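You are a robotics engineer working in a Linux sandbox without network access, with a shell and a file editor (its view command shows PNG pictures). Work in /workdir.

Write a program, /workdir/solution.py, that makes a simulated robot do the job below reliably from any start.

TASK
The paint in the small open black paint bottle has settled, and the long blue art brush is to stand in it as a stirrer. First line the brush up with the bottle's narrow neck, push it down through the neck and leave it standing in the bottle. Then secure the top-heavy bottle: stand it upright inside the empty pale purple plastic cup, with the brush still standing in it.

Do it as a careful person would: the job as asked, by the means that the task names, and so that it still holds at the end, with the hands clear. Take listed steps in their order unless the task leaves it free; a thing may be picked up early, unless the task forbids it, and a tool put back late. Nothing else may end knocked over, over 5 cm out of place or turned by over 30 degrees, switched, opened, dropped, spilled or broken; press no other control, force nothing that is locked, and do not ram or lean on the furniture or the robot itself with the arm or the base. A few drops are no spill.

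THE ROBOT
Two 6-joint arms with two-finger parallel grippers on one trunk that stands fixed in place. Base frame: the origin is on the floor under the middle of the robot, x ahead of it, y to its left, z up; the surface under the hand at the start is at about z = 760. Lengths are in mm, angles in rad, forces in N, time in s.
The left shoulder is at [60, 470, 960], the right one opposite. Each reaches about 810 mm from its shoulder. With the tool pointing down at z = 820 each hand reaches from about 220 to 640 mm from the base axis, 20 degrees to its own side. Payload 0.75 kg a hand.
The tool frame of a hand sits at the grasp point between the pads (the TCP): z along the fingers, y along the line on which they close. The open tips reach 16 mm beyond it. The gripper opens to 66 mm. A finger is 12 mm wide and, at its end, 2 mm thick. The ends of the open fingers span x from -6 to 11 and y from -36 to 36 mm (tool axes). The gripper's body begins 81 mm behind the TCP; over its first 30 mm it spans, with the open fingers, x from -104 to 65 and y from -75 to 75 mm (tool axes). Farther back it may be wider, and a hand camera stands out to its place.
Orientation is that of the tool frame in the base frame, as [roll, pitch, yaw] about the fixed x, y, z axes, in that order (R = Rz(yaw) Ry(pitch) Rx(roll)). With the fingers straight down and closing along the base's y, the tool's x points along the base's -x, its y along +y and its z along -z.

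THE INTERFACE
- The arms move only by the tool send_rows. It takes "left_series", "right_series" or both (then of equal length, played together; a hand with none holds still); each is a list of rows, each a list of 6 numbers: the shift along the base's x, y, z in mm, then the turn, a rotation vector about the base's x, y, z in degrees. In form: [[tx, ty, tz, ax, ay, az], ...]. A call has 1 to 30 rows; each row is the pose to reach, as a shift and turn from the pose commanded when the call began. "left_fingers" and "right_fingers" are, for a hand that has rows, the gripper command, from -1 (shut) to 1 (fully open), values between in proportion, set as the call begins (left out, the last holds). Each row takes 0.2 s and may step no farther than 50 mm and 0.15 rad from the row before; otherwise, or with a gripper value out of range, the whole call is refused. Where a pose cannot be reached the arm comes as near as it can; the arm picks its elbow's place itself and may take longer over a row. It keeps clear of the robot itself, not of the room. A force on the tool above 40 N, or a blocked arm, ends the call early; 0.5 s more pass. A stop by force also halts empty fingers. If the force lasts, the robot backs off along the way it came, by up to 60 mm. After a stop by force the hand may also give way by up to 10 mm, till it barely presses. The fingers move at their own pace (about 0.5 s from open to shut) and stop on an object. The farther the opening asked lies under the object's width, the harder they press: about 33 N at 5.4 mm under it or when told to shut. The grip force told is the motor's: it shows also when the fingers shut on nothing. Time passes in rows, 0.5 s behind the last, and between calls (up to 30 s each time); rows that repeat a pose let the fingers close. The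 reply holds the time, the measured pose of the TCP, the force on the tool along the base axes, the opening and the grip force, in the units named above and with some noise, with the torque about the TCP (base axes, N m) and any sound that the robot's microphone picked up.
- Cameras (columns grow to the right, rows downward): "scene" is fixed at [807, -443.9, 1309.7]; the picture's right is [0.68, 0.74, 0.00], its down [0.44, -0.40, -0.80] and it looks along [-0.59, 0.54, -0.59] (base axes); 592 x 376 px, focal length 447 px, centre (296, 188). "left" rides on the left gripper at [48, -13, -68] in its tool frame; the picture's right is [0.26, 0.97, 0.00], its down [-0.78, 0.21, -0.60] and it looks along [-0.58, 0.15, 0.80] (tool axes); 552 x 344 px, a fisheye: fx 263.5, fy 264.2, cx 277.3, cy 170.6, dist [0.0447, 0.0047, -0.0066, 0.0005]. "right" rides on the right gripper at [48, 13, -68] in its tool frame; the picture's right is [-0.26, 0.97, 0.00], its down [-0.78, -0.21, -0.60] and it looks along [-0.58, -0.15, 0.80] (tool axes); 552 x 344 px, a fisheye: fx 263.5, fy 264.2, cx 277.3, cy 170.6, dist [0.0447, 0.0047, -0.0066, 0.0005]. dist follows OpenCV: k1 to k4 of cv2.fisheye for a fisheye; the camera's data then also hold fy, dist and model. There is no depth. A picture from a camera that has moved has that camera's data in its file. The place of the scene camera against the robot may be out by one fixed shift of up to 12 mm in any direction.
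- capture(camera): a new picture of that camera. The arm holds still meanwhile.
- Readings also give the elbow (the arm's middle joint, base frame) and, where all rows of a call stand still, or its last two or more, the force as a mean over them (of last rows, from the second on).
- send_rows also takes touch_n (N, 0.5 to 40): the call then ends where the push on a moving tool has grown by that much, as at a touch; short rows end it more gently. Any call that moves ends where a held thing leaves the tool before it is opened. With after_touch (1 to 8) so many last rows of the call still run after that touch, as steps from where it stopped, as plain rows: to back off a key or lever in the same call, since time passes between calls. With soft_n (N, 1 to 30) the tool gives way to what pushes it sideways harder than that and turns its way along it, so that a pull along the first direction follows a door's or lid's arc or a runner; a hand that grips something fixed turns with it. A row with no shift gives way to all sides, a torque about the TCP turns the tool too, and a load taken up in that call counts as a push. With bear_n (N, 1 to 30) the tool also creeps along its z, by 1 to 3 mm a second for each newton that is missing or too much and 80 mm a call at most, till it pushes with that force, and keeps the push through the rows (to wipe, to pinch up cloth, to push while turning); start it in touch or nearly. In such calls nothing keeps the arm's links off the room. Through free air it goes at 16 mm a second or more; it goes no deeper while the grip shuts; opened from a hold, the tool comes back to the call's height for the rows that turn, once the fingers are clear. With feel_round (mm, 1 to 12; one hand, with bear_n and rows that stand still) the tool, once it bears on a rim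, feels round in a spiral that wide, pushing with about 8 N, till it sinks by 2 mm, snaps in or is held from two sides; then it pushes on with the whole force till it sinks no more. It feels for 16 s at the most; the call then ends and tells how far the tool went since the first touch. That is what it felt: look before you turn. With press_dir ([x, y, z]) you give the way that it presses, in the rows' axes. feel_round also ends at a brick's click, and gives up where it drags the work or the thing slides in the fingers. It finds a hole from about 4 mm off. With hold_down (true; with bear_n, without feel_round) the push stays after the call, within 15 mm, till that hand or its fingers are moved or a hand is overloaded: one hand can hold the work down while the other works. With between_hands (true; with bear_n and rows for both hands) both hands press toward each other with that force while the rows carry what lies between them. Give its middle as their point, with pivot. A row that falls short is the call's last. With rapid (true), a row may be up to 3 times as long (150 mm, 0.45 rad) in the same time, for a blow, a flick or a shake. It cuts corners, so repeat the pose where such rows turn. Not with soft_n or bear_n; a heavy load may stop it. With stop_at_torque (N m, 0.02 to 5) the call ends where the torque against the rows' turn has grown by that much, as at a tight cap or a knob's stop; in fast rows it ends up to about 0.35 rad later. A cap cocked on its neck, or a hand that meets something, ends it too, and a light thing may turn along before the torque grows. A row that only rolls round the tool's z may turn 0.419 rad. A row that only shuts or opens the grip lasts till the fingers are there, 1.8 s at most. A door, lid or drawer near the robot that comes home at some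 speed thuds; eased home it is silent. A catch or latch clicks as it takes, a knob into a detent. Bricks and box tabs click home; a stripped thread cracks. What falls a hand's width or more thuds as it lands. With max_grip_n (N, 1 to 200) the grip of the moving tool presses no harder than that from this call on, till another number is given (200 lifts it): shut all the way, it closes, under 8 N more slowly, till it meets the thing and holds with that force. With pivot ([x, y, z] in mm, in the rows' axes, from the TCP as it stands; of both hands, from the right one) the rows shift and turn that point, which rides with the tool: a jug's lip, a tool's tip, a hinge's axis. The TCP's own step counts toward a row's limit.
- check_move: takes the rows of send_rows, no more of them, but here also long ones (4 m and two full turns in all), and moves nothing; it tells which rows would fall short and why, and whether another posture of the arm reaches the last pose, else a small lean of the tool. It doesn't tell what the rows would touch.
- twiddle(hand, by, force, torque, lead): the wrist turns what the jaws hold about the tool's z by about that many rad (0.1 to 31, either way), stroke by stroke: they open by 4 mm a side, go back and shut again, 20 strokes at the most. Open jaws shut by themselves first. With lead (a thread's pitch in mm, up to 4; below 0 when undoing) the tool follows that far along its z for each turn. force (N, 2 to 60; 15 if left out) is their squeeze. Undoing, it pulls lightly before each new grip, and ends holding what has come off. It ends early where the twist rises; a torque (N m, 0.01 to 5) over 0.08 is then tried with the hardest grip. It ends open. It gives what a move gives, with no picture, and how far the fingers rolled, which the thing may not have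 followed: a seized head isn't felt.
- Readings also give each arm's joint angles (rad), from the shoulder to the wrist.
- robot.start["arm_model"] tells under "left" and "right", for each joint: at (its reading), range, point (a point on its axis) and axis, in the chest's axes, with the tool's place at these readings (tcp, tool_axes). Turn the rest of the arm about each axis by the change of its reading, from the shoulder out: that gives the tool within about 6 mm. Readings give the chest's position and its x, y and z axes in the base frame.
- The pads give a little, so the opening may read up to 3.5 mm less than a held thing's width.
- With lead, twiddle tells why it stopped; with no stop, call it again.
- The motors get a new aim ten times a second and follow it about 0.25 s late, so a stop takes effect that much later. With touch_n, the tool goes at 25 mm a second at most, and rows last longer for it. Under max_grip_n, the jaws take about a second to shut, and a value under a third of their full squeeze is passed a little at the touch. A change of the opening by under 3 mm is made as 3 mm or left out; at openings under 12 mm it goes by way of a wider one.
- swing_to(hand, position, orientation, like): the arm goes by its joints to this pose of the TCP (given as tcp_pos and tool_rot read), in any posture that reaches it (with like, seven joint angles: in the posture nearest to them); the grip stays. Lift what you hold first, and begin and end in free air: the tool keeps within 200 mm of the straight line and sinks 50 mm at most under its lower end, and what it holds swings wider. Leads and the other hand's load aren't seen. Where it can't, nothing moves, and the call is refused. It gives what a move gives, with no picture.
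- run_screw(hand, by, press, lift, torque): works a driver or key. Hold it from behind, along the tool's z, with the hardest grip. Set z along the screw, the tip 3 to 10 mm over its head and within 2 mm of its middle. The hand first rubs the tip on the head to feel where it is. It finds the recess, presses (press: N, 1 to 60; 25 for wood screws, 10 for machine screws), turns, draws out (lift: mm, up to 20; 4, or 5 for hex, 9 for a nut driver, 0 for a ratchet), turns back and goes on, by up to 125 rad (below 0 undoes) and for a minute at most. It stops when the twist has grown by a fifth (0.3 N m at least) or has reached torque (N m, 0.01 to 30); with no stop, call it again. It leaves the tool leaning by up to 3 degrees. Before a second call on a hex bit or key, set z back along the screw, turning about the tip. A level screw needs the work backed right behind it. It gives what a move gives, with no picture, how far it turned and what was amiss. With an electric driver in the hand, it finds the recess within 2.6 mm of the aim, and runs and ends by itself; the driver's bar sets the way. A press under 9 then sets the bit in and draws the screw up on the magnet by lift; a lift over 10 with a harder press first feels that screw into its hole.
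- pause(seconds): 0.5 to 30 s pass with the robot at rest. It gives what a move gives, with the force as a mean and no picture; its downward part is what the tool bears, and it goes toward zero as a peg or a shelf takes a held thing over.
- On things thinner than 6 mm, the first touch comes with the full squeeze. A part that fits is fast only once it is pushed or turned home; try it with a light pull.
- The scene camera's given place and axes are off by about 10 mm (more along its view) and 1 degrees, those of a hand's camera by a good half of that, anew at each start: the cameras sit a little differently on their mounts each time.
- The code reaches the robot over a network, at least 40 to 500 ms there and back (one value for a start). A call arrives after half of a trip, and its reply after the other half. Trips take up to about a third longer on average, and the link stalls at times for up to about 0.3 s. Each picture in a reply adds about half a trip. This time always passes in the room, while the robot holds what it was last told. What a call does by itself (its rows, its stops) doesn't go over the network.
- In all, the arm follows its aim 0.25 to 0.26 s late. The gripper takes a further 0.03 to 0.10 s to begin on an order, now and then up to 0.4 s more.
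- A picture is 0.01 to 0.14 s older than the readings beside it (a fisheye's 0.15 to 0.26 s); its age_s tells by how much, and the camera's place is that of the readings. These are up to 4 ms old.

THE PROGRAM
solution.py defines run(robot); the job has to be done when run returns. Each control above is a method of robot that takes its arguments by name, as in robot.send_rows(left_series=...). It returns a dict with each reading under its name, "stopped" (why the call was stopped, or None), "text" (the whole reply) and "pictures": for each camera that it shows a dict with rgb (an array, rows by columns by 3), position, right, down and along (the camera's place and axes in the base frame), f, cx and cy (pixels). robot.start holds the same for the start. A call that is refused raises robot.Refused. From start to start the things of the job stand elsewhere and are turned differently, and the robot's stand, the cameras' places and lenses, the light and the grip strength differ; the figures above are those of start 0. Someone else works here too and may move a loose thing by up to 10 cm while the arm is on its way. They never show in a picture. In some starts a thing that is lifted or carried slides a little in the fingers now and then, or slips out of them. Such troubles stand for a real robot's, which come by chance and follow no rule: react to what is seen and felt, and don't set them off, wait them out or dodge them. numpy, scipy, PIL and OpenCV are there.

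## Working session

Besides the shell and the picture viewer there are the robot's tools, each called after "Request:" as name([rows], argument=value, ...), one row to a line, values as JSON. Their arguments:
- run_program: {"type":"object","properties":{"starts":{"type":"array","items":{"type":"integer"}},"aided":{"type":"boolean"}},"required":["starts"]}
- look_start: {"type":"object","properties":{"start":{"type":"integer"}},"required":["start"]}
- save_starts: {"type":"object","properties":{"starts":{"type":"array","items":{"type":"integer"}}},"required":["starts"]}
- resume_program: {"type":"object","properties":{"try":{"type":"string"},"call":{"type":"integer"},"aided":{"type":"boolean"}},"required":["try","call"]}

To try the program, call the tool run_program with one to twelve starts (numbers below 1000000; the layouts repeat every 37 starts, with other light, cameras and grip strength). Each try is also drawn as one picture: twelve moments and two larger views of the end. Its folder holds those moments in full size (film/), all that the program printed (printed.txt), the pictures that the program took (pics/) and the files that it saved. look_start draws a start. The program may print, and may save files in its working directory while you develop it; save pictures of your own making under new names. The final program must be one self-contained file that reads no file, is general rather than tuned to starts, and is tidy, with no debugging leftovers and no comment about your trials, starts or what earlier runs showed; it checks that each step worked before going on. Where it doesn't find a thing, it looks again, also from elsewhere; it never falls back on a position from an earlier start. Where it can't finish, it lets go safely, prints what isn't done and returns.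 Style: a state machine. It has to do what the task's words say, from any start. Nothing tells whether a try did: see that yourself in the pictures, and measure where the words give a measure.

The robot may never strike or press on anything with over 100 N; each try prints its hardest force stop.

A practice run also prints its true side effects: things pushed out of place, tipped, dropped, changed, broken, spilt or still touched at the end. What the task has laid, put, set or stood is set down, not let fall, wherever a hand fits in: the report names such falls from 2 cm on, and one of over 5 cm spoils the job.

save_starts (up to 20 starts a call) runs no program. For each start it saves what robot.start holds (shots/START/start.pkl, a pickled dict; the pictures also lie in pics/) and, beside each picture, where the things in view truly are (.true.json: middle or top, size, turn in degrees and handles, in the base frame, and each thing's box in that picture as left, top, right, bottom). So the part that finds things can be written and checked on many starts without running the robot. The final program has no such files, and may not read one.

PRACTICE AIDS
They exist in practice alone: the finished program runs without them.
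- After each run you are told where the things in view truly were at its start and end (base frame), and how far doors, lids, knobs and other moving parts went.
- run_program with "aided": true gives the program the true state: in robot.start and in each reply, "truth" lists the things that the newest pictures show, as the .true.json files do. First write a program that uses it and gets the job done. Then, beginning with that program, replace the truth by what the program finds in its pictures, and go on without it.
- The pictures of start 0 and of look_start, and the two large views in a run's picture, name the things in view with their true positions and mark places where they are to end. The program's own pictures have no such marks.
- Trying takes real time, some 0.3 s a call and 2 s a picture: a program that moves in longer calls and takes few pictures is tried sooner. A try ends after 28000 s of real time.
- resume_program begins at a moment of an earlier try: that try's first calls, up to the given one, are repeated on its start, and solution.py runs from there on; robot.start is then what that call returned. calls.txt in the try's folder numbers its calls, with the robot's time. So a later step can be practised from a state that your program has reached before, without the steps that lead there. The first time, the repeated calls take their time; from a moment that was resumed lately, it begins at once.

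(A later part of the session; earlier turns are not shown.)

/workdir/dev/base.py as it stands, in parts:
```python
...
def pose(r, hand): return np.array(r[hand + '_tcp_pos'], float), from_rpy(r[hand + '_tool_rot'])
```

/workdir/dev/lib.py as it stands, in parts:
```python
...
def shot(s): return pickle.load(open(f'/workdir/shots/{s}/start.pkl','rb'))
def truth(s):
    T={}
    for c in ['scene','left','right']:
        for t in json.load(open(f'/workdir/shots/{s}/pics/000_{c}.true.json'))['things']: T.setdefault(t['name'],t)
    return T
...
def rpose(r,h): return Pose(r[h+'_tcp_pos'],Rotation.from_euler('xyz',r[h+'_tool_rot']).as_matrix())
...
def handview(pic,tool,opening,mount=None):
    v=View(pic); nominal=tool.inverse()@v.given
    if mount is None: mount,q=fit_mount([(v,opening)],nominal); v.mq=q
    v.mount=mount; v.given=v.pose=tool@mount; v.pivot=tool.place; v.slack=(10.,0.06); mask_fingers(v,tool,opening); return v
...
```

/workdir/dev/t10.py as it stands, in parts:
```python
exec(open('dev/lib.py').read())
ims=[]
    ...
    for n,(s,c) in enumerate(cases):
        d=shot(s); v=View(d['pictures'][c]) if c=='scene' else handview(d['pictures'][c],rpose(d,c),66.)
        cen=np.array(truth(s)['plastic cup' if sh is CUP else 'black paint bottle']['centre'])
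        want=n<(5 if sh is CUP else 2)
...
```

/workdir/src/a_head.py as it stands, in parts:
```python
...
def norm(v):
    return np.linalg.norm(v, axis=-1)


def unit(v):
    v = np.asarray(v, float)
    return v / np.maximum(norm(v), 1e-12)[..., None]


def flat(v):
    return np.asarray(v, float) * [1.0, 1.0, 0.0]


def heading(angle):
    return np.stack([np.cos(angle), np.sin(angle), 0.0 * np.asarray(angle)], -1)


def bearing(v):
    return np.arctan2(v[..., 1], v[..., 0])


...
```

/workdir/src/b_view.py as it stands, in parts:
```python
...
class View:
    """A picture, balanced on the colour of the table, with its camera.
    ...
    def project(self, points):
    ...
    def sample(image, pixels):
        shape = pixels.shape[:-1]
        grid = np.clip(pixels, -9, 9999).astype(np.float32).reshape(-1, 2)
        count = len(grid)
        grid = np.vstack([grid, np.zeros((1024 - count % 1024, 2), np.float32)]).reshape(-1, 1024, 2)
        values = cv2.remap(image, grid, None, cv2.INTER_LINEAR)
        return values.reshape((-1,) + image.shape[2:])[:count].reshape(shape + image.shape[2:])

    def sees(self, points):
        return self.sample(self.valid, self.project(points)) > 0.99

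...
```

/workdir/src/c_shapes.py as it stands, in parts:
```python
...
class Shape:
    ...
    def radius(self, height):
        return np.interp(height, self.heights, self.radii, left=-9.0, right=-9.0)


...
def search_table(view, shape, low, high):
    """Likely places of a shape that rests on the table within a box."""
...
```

View /workdir/dev/g.png

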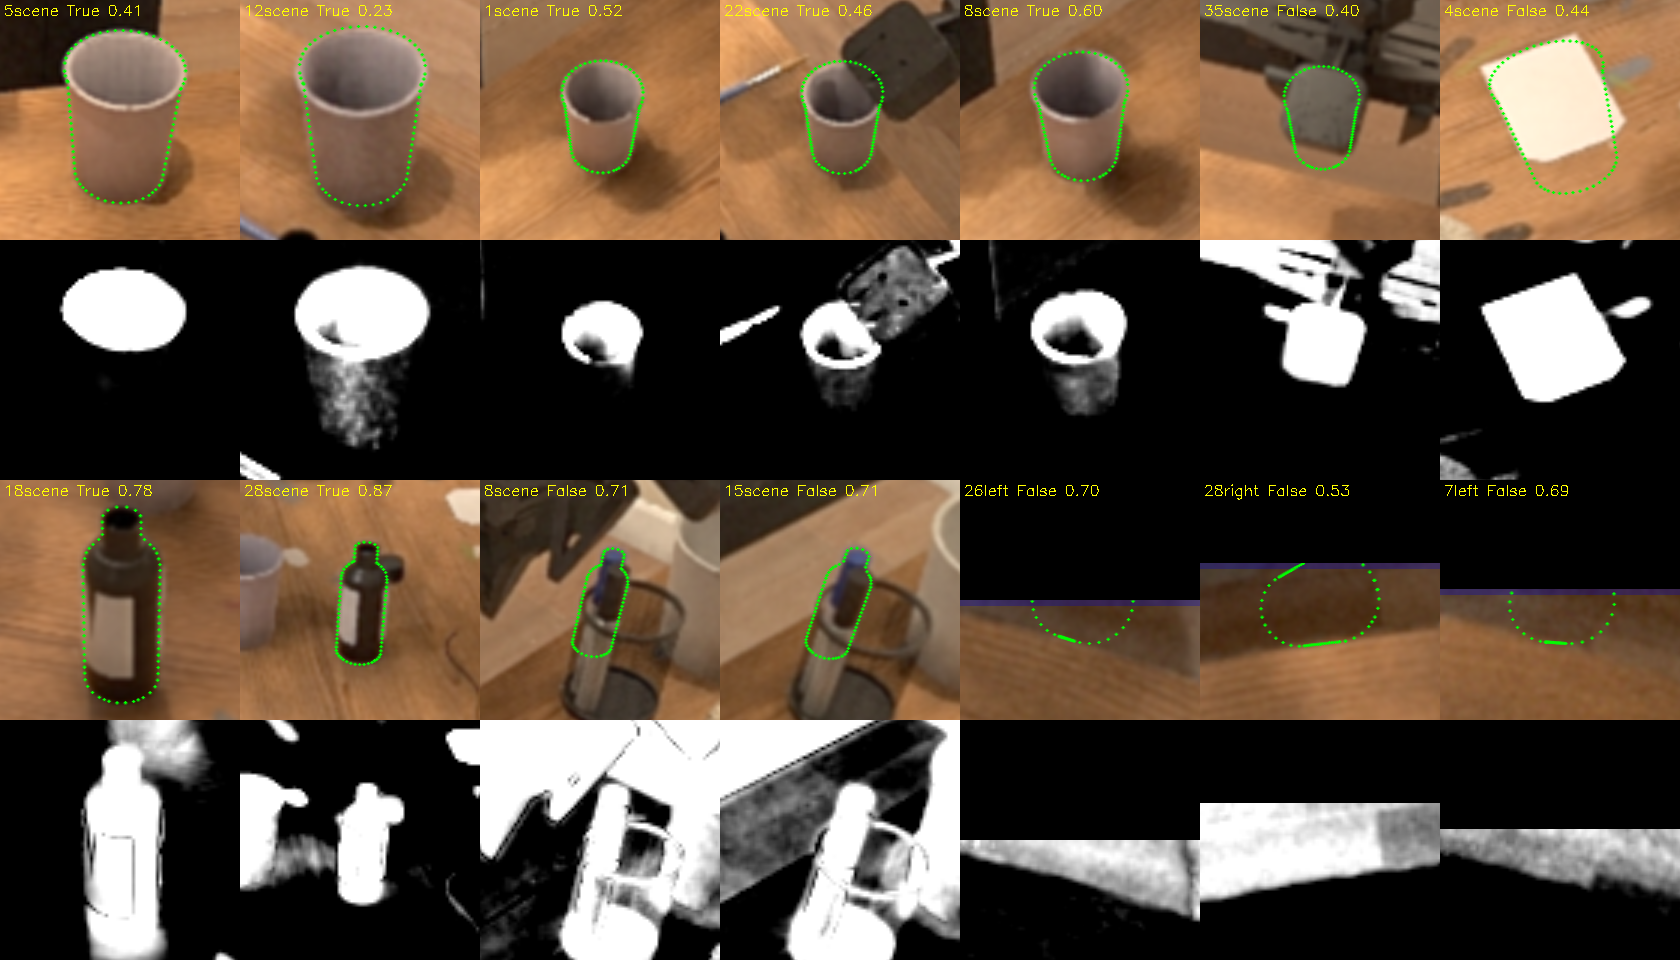

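```bash
cd /workdir; cat > dev/t11.py <<'E'
exec(open('dev/lib.py').read())
S={'wall':[],'in':[],'wood':[],'shadow':[],'other':[]}
for s in range(37):
    d=shot(s); cen=np.array(truth(s)['plastic cup']['centre'])
    for c in ('scene','right'):
        v=View(d['pictures'][c]) if c=='scene' else handview(d['pictures'][c],rpose(d,c),66.)
        f=[t for t in search_table(v,CUP,(200,-450),(700,450)) if norm((t.origin-cen)[:2])<55]
        if not f: continue
        th=f[0]; fit([v],[th])
        if th.support<0.4: continue
        tw=unit(flat(v.pose.place-th.origin)); a=bearing(tw)+np.linspace(-1,1,7)
        P=np.vstack([th.at(h)+heading(a)*CUP.radius(h) for h in (8,20,35,50)]); P=P[v.sees(P)]
        if norm(flat(v.pose.place-th.origin))>150: S['wall'].append(v.sample(v.colour,v.project(P)))
        P=np.vstack([th.at(73.)+heading(np.linspace(0,6,7))*r for r in (8,16,23)]); S['in'].append(v.sample(v.colour,v.project(P[v.sees(P)])))
        P=np.vstack([th.at(0.)+heading(bearing(tw)+np.linspace(-1.2,1.2,12))*r for r in (32,45)]); P=P[(P[:,0]>330)&v.sees(P)]; S['shadow'].append(v.sample(v.colour,v.project(P)))
        col=v.colour[v.valid>0][::1500]; S['other'].append(col)
im=np.zeros((700,1000,3),np.uint8)
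for k,col in (('other',(90,90,90)),('shadow',(0,140,255)),('wall',(0,255,0)),('in',(255,0,255))):
    C=np.vstack(S[k])+4; cool=np.log(C[:,2]/C[:,0])-np.log(61/169); tint=np.log(C[:,0]/169)*0.55+np.log(C[:,2]/61)*0.45-np.log(C[:,1]/106)
    print(k,len(C),np.percentile(cool,[2,10,50,90,98]),np.percentile(tint,[2,10,50,90,98]),np.percentile(C[:,1],[2,10,50,90,98]))
    for a,b in zip(cool,tint): cv2.circle(im,(int(300+a*600),int(450-b*2000)),1,col,-1)
for a in np.arange(-0.4,1.2,0.2): cv2.putText(im,f'{a:.1f}',(int(290+a*600),690),0,0.5,(255,255,255)); im[:,int(300+a*600)]//=1; cv2.line(im,(int(300+a*600),0),(int(300+a*600),680),(50,50,50))
for b in np.arange(-0.1,0.22,0.05): cv2.putText(im,f'{b:.2f}',(0,int(450-b*2000)),0,0.5,(255,255,255)); cv2.line(im,(50,int(450-b*2000)),(999,int(450-b*2000)),(50,50,50))
cv2.imwrite('dev/g.png',im)
E
python3 dev/t11.py
```

```text
other 7297 [-0.29 -0.15  0.31  0.78  0.92] [-0.1  -0.05 -0.01  0.03  0.08] [ 17.19  37.83  95.64 182.16 241.37]
shadow 1094 [-0.42 -0.26 -0.1   0.04  0.14] [-0.05 -0.03 -0.01  0.02  0.04] [ 24.68  40.81  71.76 106.41 125.75]
wall 1353 [0.13 0.23 0.41 0.6  0.68] [0.05 0.06 0.08 0.1  0.12] [ 37.56  47.5   69.02  93.83 108.35]
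in 1228 [0.57 0.66 0.76 0.84 0.89] [0.05 0.06 0.08 0.11 0.14] [ 22.5   33.32  66.39 104.6  129.18]
```

View /workdir/dev/g.png

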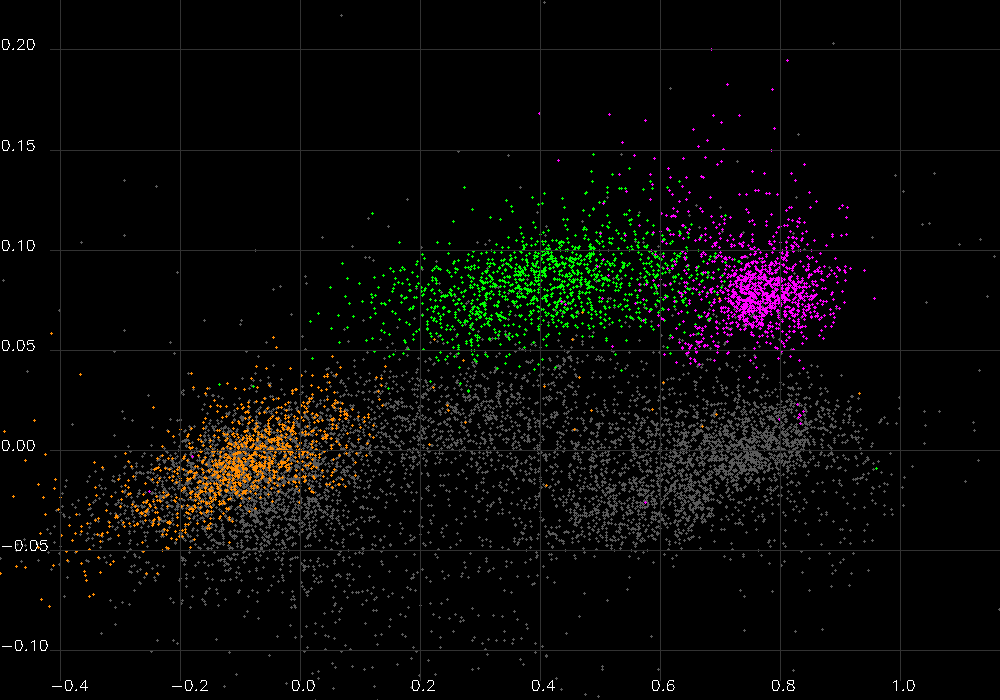

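```bash
cd /workdir; ls -la . src dev runs
```

```text
.:
total 44
drwxr-xr-x  8 agent agent 4096 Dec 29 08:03 .
drwxr-xr-x 22 root  root  4096 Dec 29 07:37 ..
drwxr-xr-x  2 agent agent 4096 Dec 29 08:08 dev
drwxr-xr-x  2 agent agent 4096 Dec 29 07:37 pics
drwxr-xr-x  8 agent agent 4096 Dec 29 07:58 runs
drwxr-xr-x 39 agent agent 4096 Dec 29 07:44 shots
-rw-r--r--  1 agent agent 5255 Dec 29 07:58 solution.py
drwxr-xr-x  2 agent agent 4096 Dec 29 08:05 src
drwxr-xr-x  3 agent agent 4096 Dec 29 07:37 start0

dev:
total 40064
drwxr-xr-x 2 agent agent    4096 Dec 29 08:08 .
drwxr-xr-x 8 agent agent    4096 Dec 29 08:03 ..
-rw-r--r-- 1 agent agent    2148 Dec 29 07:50 base.py
-rw-r--r-- 1 agent agent 1863739 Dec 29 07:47 bot.png
-rw-r--r-- 1 agent agent    1534 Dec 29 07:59 cam.py
-rw-r--r-- 1 agent agent    1035 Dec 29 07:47 crops.py
-rw-r--r-- 1 agent agent 1733761 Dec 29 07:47 cup.png
-rw-r--r-- 1 agent agent    1424 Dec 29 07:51 e1.py
-rw-r--r-- 1 agent agent    1000 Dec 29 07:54 e2.py
-rw-r--r-- 1 agent agent    1554 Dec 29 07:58 e3.py
-rw-r--r-- 1 agent agent    1553 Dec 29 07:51 exp_common.py
-rw-r--r-- 1 agent agent  101646 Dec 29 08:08 g.png
-rw-r--r-- 1 agent agent     602 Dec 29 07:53 grid.py
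-rw-r--r-- 1 agent agent    1819 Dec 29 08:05 lib.py
-rw-r--r-- 1 agent agent 3980987 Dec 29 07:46 m0.png
-rw-r--r-- 1 agent agent 3809907 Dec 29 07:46 m12.png
-rw-r--r-- 1 agent agent 3754810 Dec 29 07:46 m16.png
-rw-r--r-- 1 agent agent 3779119 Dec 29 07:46 m20.png
-rw-r--r-- 1 agent agent 3963533 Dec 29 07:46 m24.png
-rw-r--r-- 1 agent agent 3689125 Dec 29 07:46 m28.png
-rw-r--r-- 1 agent agent 3844118 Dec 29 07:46 m32.png
-rw-r--r-- 1 agent agent  889351 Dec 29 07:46 m36.png
-rw-r--r-- 1 agent agent 3890438 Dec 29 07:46 m4.png
-rw-r--r-- 1 agent agent 3704845 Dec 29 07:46 m8.png
-rw-r--r-- 1 agent agent     579 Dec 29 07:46 mont.py
-rw-r--r-- 1 agent agent  124578 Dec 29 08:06 rec.pkl
-rw-r--r-- 1 agent agent 1763518 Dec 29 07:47 s5.png
-rw-r--r-- 1 agent agent     706 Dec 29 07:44 summ.py
-rw-r--r-- 1 agent agent     675 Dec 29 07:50 summ2.py
-rw-r--r-- 1 agent agent     409 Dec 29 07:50 t1.py
-rw-r--r-- 1 agent agent    1209 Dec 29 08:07 t10.py
-rw-r--r-- 1 agent agent    2031 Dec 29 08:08 t11.py
-rw-r--r-- 1 agent agent     721 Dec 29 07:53 t2.py
-rw-r--r-- 1 agent agent     432 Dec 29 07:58 t3.py
-rw-r--r-- 1 agent agent    2287 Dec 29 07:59 t4.py
-rw-r--r-- 1 agent agent    1444 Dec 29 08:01 t5.py
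-rw-r--r-- 1 agent agent     813 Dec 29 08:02 t6.py
-rw-r--r-- 1 agent agent    3280 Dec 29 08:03 t7.py
-rw-r--r-- 1 agent agent    2040 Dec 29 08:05 t8.py
-rw-r--r-- 1 agent agent     944 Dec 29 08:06 t9.py

runs:
total 32
drwxr-xr-x 8 agent agent 4096 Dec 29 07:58 .
drwxr-xr-x 8 agent agent 4096 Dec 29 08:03 ..
drwxr-xr-x 4 agent agent 4096 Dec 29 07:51 003_start5
drwxr-xr-x 4 agent agent 4096 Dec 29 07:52 004_start5
drwxr-xr-x 4 agent agent 4096 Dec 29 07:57 005_start0
drwxr-xr-x 4 agent agent 4096 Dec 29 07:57 005_start1
drwxr-xr-x 4 agent agent 4096 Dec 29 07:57 005_start2
drwxr-xr-x 4 agent agent 4096 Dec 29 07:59 006_start25

src:
total 40
drwxr-xr-x 2 agent agent  4096 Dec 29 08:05 .
drwxr-xr-x 8 agent agent  4096 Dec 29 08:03 ..
-rw-r--r-- 1 agent agent  2335 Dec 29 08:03 a_head.py
-rw-r--r-- 1 agent agent  6292 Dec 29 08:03 b_view.py
-rw-r--r-- 1 agent agent 14490 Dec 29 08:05 c_shapes.py
-rw-r--r-- 1 agent agent  3642 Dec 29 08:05 d_fingers.py
```

```bash
cd /workdir; cat src/a_head.py src/b_view.py src/c_shapes.py
```

```text
"""Stand the blue brush in the open paint bottle, then stand the bottle in the purple cup.

One hand works while the other carries its camera round the work.  The arm readings are
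too coarse for the narrow neck, so every close step is steered by the outlines of the
brush, the bottle and the cup, fitted to the pictures.  Lengths are in mm, angles in rad.
"""
import itertools

import cv2
import numpy as np
from scipy.spatial.transform import Rotation

TABLE = 760.0
UP = np.array([0.0, 0.0, 1.0])
HANDS = ('right', 'left')
OTHER = {'right': 'left', 'left': 'right'}
SIDE = {'right': 1.0, 'left': -1.0}


# ---------------------------------------------------------------- geometry

def norm(v):
    return np.linalg.norm(v, axis=-1)


def unit(v):
    v = np.asarray(v, float)
    return v / np.maximum(norm(v), 1e-12)[..., None]


def flat(v):
    return np.asarray(v, float) * [1.0, 1.0, 0.0]


def heading(angle):
    return np.stack([np.cos(angle), np.sin(angle), 0.0 * np.asarray(angle)], -1)


def bearing(v):
    return np.arctan2(v[..., 1], v[..., 0])


def wrap(angle):
    return (angle + np.pi) % (2 * np.pi) - np.pi


def turn(vector):
    return cv2.Rodrigues(np.asarray(vector, float))[0]


def turn_vector(matrix):
    return Rotation.from_matrix(matrix).as_rotvec()


def turn_between(a, b):
    """The shortest turn that takes direction a to direction b, as a rotation vector."""
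    cross = np.cross(a, b)
    return unit(cross) * np.arctan2(norm(cross), a @ b)


def smooth_step(x, low, high):
    return np.clip((x - low) / (high - low), 0.0, 1.0)


class Pose:
    """A rigid frame: its place and its axes (as columns)."""

    def __init__(self, place=(0.0, 0.0, 0.0), axes=None):
        self.place = np.array(place, float)
        self.axes = np.eye(3) if axes is None else np.array(axes, float)

    def __matmul__(self, other):
        return Pose(self.apply(other.place), self.axes @ other.axes)

    def apply(self, points):
        return np.asarray(points, float) @ self.axes.T + self.place

    def inverse(self):
        return Pose(-self.place @ self.axes, self.axes.T)

    def shifted(self, shift):
        return Pose(self.place + shift, self.axes)

    def turned(self, vector, about):
        matrix = turn(vector)
        return Pose(about + matrix @ (self.place - about), matrix @ self.axes)


# ---------------------------------------------------------------- pictures

WOOD = np.array([165.0, 102.0, 57.0], np.float32)


class View:
    """A picture, balanced on the colour of the table, with its camera.

    `pose` is the best estimate of the camera and `given` is what the readings say.
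    `slack` tells how far the latter may be out, in mm and rad about the point `pivot`.
    """

    def __init__(self, picture, wood=None):
        rgb = np.asarray(picture['rgb'], np.float32)
        self.height, self.width = rgb.shape[:2]
        u, _, vt = np.linalg.svd(np.column_stack([picture['right'], picture['down'], picture['along']]))
        self.given = Pose(picture['position'], u @ vt)
        self.pose = self.given
        self.pivot = self.given.place
        self.slack = (8.0, 0.015)
        self.focal = np.array([picture['f'], picture.get('fy', picture['f'])], float)
        self.centre = np.array([picture['cx'], picture['cy']], float)
        self.fisheye = np.array(picture['dist'], float) if picture.get('model') == 'fisheye' else None
        soft = cv2.GaussianBlur(rgb, (0, 0), 0.7)
        self.wood = self._table_colour(soft, wood)
        self.colour = soft * (WOOD / self.wood)
        self.maps = self._colour_maps()
        self.valid = np.zeros((self.height, self.width), np.float32)
        self.valid[2:-2, 2:-2] = 1.0
        if self.fisheye is not None:
            rows, columns = np.indices(self.valid.shape)
            self.valid[np.hypot(columns - self.centre[0], rows - self.centre[1]) > 1.09 * self.focal[0]] = 0.0

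    @staticmethod
    def _table_colour(rgb, earlier):
        red, green, blue = (rgb[::3, ::3, k] + 1.0 for k in range(3))
        wooden = ((red > 70) & (red < 250) & (red > 2.1 * blue) & (red < 4.5 * blue)
                  & (red > 1.3 * green) & (red < 2.0 * green))
        if wooden.mean() < 0.03:
            return WOOD if earlier is None else earlier
        return np.array([np.median(c[wooden]) for c in (red, green, blue)], np.float32)

    def _colour_maps(self):
        """How well each pixel fits each kind of surface, from 0 to 1."""
        red, green, blue = (self.colour[..., k] + 4.0 for k in range(3))
        cool = np.log(blue / red) - np.log((WOOD[2] + 4.0) / (WOOD[0] + 4.0))
        purple = np.log(blue / green) - np.log((WOOD[2] + 4.0) / (WOOD[1] + 4.0))
        dark = 1.0 - smooth_step(red, 48.0, 85.0)
        lit = smooth_step(green, 24.0, 38.0)
        pale = smooth_step(cool, 0.22, 0.45) * lit
        maps = {'dark': dark,
                'blue': smooth_step(cool, 0.5, 1.2) * lit,
                'lilac': pale * smooth_step(purple, 0.15, 0.33) * (1.0 - smooth_step(cool, 1.1, 1.3)),
                'labelled': np.maximum(dark, pale)}
        maps['foreign'] = np.maximum(maps['labelled'], smooth_step(np.abs(np.log(red / green) - 0.47), 0.2, 0.3))
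        return {name: image.astype(np.float32) for name, image in maps.items()}

    def project(self, points):
        local = (np.asarray(points, float) - self.pose.place) @ self.pose.axes
        if self.fisheye is None:
            return local[..., :2] / np.maximum(local[..., 2:], 1e-3) * self.focal + self.centre
        off_axis = np.maximum(np.hypot(local[..., 0], local[..., 1]), 1e-9)
        angle = np.arctan2(off_axis, local[..., 2])
        square, k = np.minimum(angle, 1.6) ** 2, self.fisheye
        radius = angle * (1 + square * (k[0] + square * (k[1] + square * (k[2] + square * k[3]))))
        return local[..., :2] * (radius / off_axis)[..., None] * self.focal + self.centre

    @staticmethod
    def sample(image, pixels):
        shape = pixels.shape[:-1]
        grid = np.clip(pixels, -9, 9999).astype(np.float32).reshape(-1, 2)
        count = len(grid)
        grid = np.vstack([grid, np.zeros((1024 - count % 1024, 2), np.float32)]).reshape(-1, 1024, 2)
        values = cv2.remap(image, grid, None, cv2.INTER_LINEAR)
        return values.reshape((-1,) + image.shape[2:])[:count].reshape(shape + image.shape[2:])

    def sees(self, points):
        return self.sample(self.valid, self.project(points)) > 0.99

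    def edges(self, points, normals, kind, reach):
        """Seek the rim of a surface of this kind near points of its expected outline.

        Gives how far outward the rim lies (pixels), how clear it is (0 to 1), and the
        pixels per mm at each point.
        """
        pixels = self.project(points)
        tangents = np.cross(normals, unit(points - self.pose.place))
        along = unit(self.project(points + 0.2 * tangents) - pixels)
        across = along[:, ::-1] * [1.0, -1.0]
        gain = np.sum((self.project(points + 0.2 * normals) - pixels) * across, 1) / 0.2
        across *= np.sign(gain)[:, None]
        steps = np.arange(-2 * reach - 6, 2 * reach + 7) / 2.0
        grid = (pixels[:, None, None] + steps[None, :, None, None] * across[:, None, None]
                + np.array([-1.2, 0.0, 1.2])[None, None, :, None] * along[:, None, None])
        colour = self.sample(self.colour, grid).mean(2)
        inside = self.sample(self.maps[kind], grid).mean(2) if kind else None
        count = len(steps) - 10

        def window(values, lag):
            return values[:, 5 + lag:5 + lag + count]

        change = window(colour, 2) - window(colour, -2)
        size = norm(change)
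        if kind:
            gate = np.maximum(window(inside, -2), window(inside, -4)) - 0.8 * window(inside, 5)
        else:
            gate = smooth_step(change[..., 0], 0.0, 6.0) * (1.0 - smooth_step(window(colour, -4)[..., 0], 90, 140))
        places = steps[5:-5]
        peak = np.zeros(size.shape, bool)
        peak[:, 1:-1] = (size[:, 1:-1] >= size[:, :-2]) & (size[:, 1:-1] > size[:, 2:])
        strength = np.sqrt(size * 30.0) * np.clip(gate, 0.0, 1.0) * peak * (size > 7.0)
        best = np.clip(np.argmax(strength * np.exp(-0.4 * (places / reach) ** 2), 1), 1, count - 2)
        rows = np.arange(len(best))
        before, at, after = (size[rows, best + k] for k in (-1, 0, 1))
        offset = places[best] + 0.25 * np.clip((after - before) / np.maximum(2 * at - before - after, 1e-6), -1, 1)
        seen = self.sample(self.valid, pixels + offset[:, None] * across) > 0.99
        return offset, smooth_step(strength[rows, best], 4.0, 20.0) * seen, np.abs(gain)


# ---------------------------------------------------------------- round things and their outlines

class Shape:
    """A solid of revolution, given as (height, radius) pairs, and how it looks.

    `kind` names the colour map of its rim; `bands` are (low, high, colour map) zones.
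    """

    def __init__(self, name, profile, kind, bands):
        self.name, self.kind, self.bands = name, kind, bands
        self.heights, self.radii = np.array(profile, float).T
        self.low, self.high, self.widest = self.heights[0], self.heights[-1], self.radii.max()

    def radius(self, height):
        return np.interp(height, self.heights, self.radii, left=-9.0, right=-9.0)


BOTTLE = Shape('bottle', [(0, 15.5), (2, 17.2), (69, 17.2), (73, 16.3), (76, 14.3), (79, 11.3), (82, 8.5),
                          (96, 8.5)], 'labelled', [(70, 94, 'dark'), (6, 62, 'labelled')])
CUP = Shape('cup', [(0, 22.3), (2, 23.5), (70, 29.4), (71, 30.6), (73, 30.6)], 'lilac',
            [(38, 71, 'lilac'), (8, 34, 'lilac')])
BRUSH = Shape('brush', [(60, 3.6), (80, 4.3), (105, 4.6), (130, 4.3), (175, 3.0), (225, 1.6)], 'blue',
              [(64, 135, 'blue'), (140, 215, 'blue')])
NECK_HEIGHT = 89.5
CUP_FLOOR = 4.0
BRUSH_LYING = 4.7


class Thing:
    """A shape at a place.  The origin is the middle of the foot, or the tip of the bristles."""

    def __init__(self, shape, origin, axis, standing=True):
        self.shape, self.standing = shape, standing
        self.origin, self.axis = np.array(origin, float), unit(axis)
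        self.support = 0.0

    def at(self, height):
        return self.origin + np.multiply.outer(height, self.axis)

    @property
    def middle(self):
        return self.at((self.shape.low + self.shape.high) / 2)

    def moved(self, pose, standing=None):
        return Thing(self.shape, pose.apply(self.origin), pose.axes @ self.axis,
                     self.standing if standing is None else standing)

    def copy(self, standing=None):
        return self.moved(Pose(), standing)

    def on_table(self):
        if self.shape is BRUSH:
            return Thing(BRUSH, flat(self.origin) + (TABLE + BRUSH_LYING) * UP, flat(self.axis))
        return Thing(self.shape, flat(self.origin) + TABLE * UP, UP)

    def depth(self, points):
        """How far the points lie inside the thing (below 0: outside)."""
        height = (points - self.origin) @ self.axis
        return self.shape.radius(height) - norm(points - self.at(height))

    def hides(self, points, eye):
        """Whether the thing stands between each point and the eye."""
        rays = points - eye
        reach = (self.shape.high - self.shape.low) / 2 + self.shape.widest
        ranges = norm(self.middle - eye) + np.arange(-reach, reach, 3.0)
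        inside = self.depth(eye + unit(rays)[:, None] * ranges[:, None]) > -1.0
        return (inside & (ranges < norm(rays)[:, None])).any(1)

    def outline(self, eye, gap):
        """Points about `gap` apart on the outline as seen from the eye, and their outward normals."""
        heights = np.r_[self.shape.low, self.shape.heights, self.shape.high]
        radii = np.r_[0.0, self.shape.radii, 0.0]
        rise = (eye - self.origin) @ self.axis
        toward = eye - self.at(rise)
        distance = max(norm(toward), 1e-3)
        toward = unit(toward)
        aside = np.cross(self.axis, toward)
        faces = unit(np.column_stack([np.diff(heights), -np.diff(radii)]))
        cosine = (radii[:-1] + faces[:, 1] * (heights[:-1] - rise) / np.maximum(faces[:, 0], 1e-9)) / distance
        limb = np.arccos(np.clip(cosine, -1.0, 1.0))
        marks = []
        for k, face in enumerate(faces):
            step_h, step_r = heights[k + 1] - heights[k], radii[k + 1] - radii[k]
            if abs(cosine[k]) < 1.0:
                count = int(round(np.hypot(step_h, step_r) / gap))
                marks += [(heights[k] + step_h * t, radii[k] + step_r * t, limb[k], *face)
                          for t in (np.arange(count) + 0.5) / max(count, 1)]
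            if k + 1 < len(faces):
                count = int(round(abs(limb[k + 1] - limb[k]) * radii[k + 1] / gap))
                for t in (np.arange(count) + 0.5) / max(count, 1):
                    angle = limb[k] + (limb[k + 1] - limb[k]) * t
                    normal = unit([rise - heights[k + 1], radii[k + 1] - distance * np.cos(angle)])
                    marks.append((heights[k + 1], radii[k + 1], angle,
                                  *normal * np.sign(normal @ (face + faces[k + 1]))))
        if not marks:
            return np.zeros((0, 3)), np.zeros((0, 3))
        height, radius, angle, outward, upward = np.vstack([marks, np.array(marks) * [1, 1, -1, 1, 1]]).T
        spokes = np.cos(angle)[:, None] * toward + np.sin(angle)[:, None] * aside
        points = self.at(height) + radius[:, None] * spokes
        normals = outward[:, None] * spokes + upward[:, None] * self.axis
        ray = unit(points - eye)[:, None] * np.arange(-100.0, 101.0, 2.5)[:, None]
        outer = self.depth((points + 0.3 * normals)[:, None] + ray).max(1) < 0.0
        return points[outer], normals[outer]


def likeness(view, shape, origins, axes, hidden=None):
    """How much the picture looks like the shape at each of many places, from 0 to 1.

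    Only heights outside the range `hidden` are looked at.
    """
    axes = np.broadcast_to(axes, origins.shape)
    sight = origins + axes * (shape.low + shape.high) / 2 - view.pose.place
    aside = unit(np.cross(axes, sight))[:, None]
    margin = (3.0 + 2.5 * norm(sight) / view.focal[0])[:, None, None]
    score = np.ones(len(origins))
    for low, high, kind in shape.bands:
        heights = np.linspace(low, high, 9)
        if hidden:
            heights = heights[(heights < hidden[0]) | (heights > hidden[1])]
        if len(heights) < 3:
            continue
        spine = origins[:, None] + heights[:, None] * axes[:, None]
        radius = shape.radius(heights)[None, :, None]
        inner = view.project(np.concatenate([spine + aside * radius * k for k in (-0.6, 0.0, 0.6)], 1))
        if shape.widest < 6.0:
            inner = inner[:, len(heights):2 * len(heights)]
        seen = view.sample(view.valid, inner)
        score *= (np.sum(view.sample(view.maps[kind], inner) * seen, 1) / np.maximum(seen.sum(1), 0.7 * seen.shape[1]))
        around = [view.sample(view.maps[kind], view.project(spine + aside * (radius + margin) * k)).mean(1)
                  for k in (-1.0, 1.0)]
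        score *= (1.0 - 0.75 * around[0]) * (1.0 - 0.75 * around[1])
    return np.sqrt(score)


def best_places(shape, origins, axes, scores, count, standing):
    """The best few of the places scored, each well apart from the better ones."""
    axes = np.broadcast_to(axes, origins.shape)
    middles = origins + axes * (shape.low + shape.high) / 2
    found, scores = [], scores.copy()
    while len(found) < count and scores.max() > 0.25:
        k = np.argmax(scores)
        found.append(Thing(shape, origins[k], axes[k], standing))
        scores[norm(middles - middles[k]) < 0.35 * (shape.high - shape.low)] = 0.0
    return found


def search_table(view, shape, low, high):
    """Likely places of a shape that rests on the table within a box."""
    step = 3.0 if shape is BRUSH else 5.0
    x, y = np.meshgrid(np.arange(low[0], high[0], step), np.arange(low[1], high[1], step))
    places = np.column_stack([x.ravel(), y.ravel(), np.full(x.size, TABLE)])
    middle = (shape.low + shape.high) / 2
    if shape is BRUSH:
        places += BRUSH_LYING * UP
        hint = view.sample(view.maps['blue'] * view.valid, view.project(places))
        places = places[np.argsort(-hint)[:min(500, np.sum(hint > 0.35))]]
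        axes = np.tile(heading(np.radians(np.arange(0.0, 180.0, 2.0))), (len(places), 1))
        origins = np.repeat(places, 90, 0) - axes * middle
    else:
        low_band, high_band, kind = shape.bands[0]
        hint = view.sample(view.maps[kind] * view.valid, view.project(places + UP * (low_band + high_band) / 2))
        origins, axes = places[hint > 0.3], UP
    if not len(origins):
        return []
    found = best_places(shape, origins, axes, likeness(view, shape, origins, axes), 3, True)
    if shape is BRUSH:
        found += [Thing(shape, 2 * brush.middle - brush.origin, -brush.axis) for brush in found]
    return found


def search_near(view, guess, spread, tilt, hidden=None):
    """The place within `spread` mm and `tilt` rad of a guess, across the view, that looks most like it."""
    middle = guess.middle
    sight = unit(middle - view.pose.place)
    aside = unit(np.cross(guess.axis, sight))
    slender = guess.shape is BRUSH
    shifts = np.array([a * aside + b * np.cross(sight, aside) for a in np.arange(-spread, spread + 0.1, 2.0)
                       for b in ([0.0] if slender else np.arange(-spread, spread + 0.1, 2.0))])
    tilts = np.array([turn(sight * a) @ guess.axis for a in np.linspace(-tilt, tilt, 15 if slender else 3)])
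    axes = np.tile(tilts, (len(shifts), 1))
    shifts = np.repeat(shifts, len(tilts), 0)
    origins = middle + shifts - axes * norm(middle - guess.origin)
    scores = likeness(view, guess.shape, origins, axes, hidden) * (1.0 - 0.15 * (norm(shifts) / spread) ** 2)
    found = best_places(guess.shape, origins, axes, scores, 1, guess.standing)
    return found[0] if found else None


def robust_solution(rows, targets, weights, prior_rows, prior_targets, scale):
    """Least squares that pays less and less heed to rows that miss by more than `scale`."""
    solution = np.zeros(rows.shape[1])
    for spread in (3.0, 2.0, 1.0, 1.0):
        heed = weights / (1.0 + ((rows @ solution - targets) / (scale * spread)) ** 2)
        normal = rows.T @ (rows * heed[:, None]) + prior_rows.T @ prior_rows
        solution = np.linalg.solve(normal + 1e-6 * np.eye(len(normal)),
                                   rows.T @ (heed * targets) + prior_rows.T @ prior_targets)
    return solution


def fit(views, things, reaches=(6, 4, 3, 2, 2)):
    """Move the things and the cameras until the outlines match the pictures.

    Things that stand stay level on the table.  Each thing's `support` becomes the share of
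    its outline that lies on a clear edge in the picture where that share is least.
    """
    first = [thing.copy() for thing in things]
    pairs = list(itertools.product(range(len(views)), range(len(things))))
    size = 6 * (len(views) + len(things)) + len(pairs)
    bloom = np.zeros(len(pairs))
    for reach in reaches:
        rows, targets, weights, owners = [], [], [], []
        for number, (v, t) in enumerate(pairs):
            view, thing = views[v], things[t]
            eye = view.pose.place
            points, normals = thing.outline(eye, max(1.5, 3.0 * norm(thing.middle - eye) / view.focal[0]))
            shown = view.sees(points)
            for other in things:
                if other is not thing:
                    shown &= ~other.hides(points, eye)
            points, normals = points[shown], normals[shown]
            if not len(points):
                continue
            offset, clearness, gain = view.edges(points, normals, thing.shape.kind, reach)
            block = np.zeros((len(points), size))
            column = 6 * (len(views) + t)
            block[:, 6 * v:6 * v + 6] = -np.hstack([normals, np.cross(points - eye, normals)]) * gain[:, None]
            block[:, column:column + 6] = np.hstack([normals, np.cross(points - thing.middle, normals)]) * gain[:, None]
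            block[:, size - len(pairs) + number] = 1.0
            rows.append(block)
            targets.append(offset - bloom[number])
            weights.append(clearness)
            owners.append(np.full(len(points), number))
        if not rows:
            for thing in things:
                thing.support = 0.0
            return
        rows, targets, weights, owners = np.vstack(rows), *map(np.concatenate, (targets, weights, owners))
        prior_rows, prior_targets = fit_priors(views, things, first, bloom)
        step = robust_solution(rows, targets, weights, prior_rows, prior_targets, max(0.7, reach / 4.0))
        for v, view in enumerate(views):
            view.pose = view.pose.turned(step[6 * v + 3:6 * v + 6], view.pose.place).shifted(step[6 * v:6 * v + 3])
        for t, thing in enumerate(things):
            change = step[6 * (len(views) + t):][:6]
            moved = thing.moved(Pose().turned(change[3:], thing.middle).shifted(change[:3]))
            thing.origin, thing.axis = moved.origin, moved.axis
        bloom += step[size - len(pairs):]
    agrees = (np.abs(rows @ step - targets) < 1.2) & (weights > 0.25)
    for t, thing in enumerate(things):
        thing.support = min(np.sum(agrees[owners == number]) / max(np.sum(owners == number), 20)
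                            for number, pair in enumerate(pairs) if pair[1] == t)


def fit_priors(views, things, first, bloom):
    """Rows that hold the cameras near their readings and the things near where they began."""
    size = 6 * (len(views) + len(things)) + len(bloom)
    rows, targets = np.zeros((size, size)), np.zeros(size)
    eye = np.eye(3)
    for v, view in enumerate(views):
        shift, twist = slice(6 * v, 6 * v + 3), slice(6 * v + 3, 6 * v + 6)
        error = view.pose @ view.given.inverse()
        pivot = error.apply(view.pivot)
        rows[shift, shift] = eye / view.slack[0]
        rows[shift, twist] = np.cross(pivot - view.pose.place, eye) / view.slack[0]
        targets[shift] = (view.pivot - pivot) / view.slack[0]
        rows[twist, twist] = eye / view.slack[1]
        targets[twist] = -turn_vector(error.axes) / view.slack[1]
    for t, (thing, start) in enumerate(zip(things, first), len(views)):
        shift, twist = slice(6 * t, 6 * t + 3), slice(6 * t + 3, 6 * t + 6)
        place_slack, axis_slack = np.full(3, 40.0), np.full(3, 0.2)
        if thing.standing:
            start, place_slack[2] = start.on_table(), 0.1
            axis_slack = np.array([0.3, 0.3, 0.002]) if thing.shape is BRUSH else np.full(3, 0.001)
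        rows[shift, shift] = eye / place_slack
        targets[shift] = (start.middle - thing.middle) / place_slack
        rows[twist, twist] = np.cross(thing.axis, eye) / axis_slack[:, None] + 5.0 * np.outer(thing.axis, thing.axis)
        targets[twist] = (start.axis - thing.axis) / axis_slack
    index = np.arange(size - len(bloom), size)
    rows[index, index], targets[index] = 1.0 / 0.2, -bloom / 0.2
    return rows, targets
```

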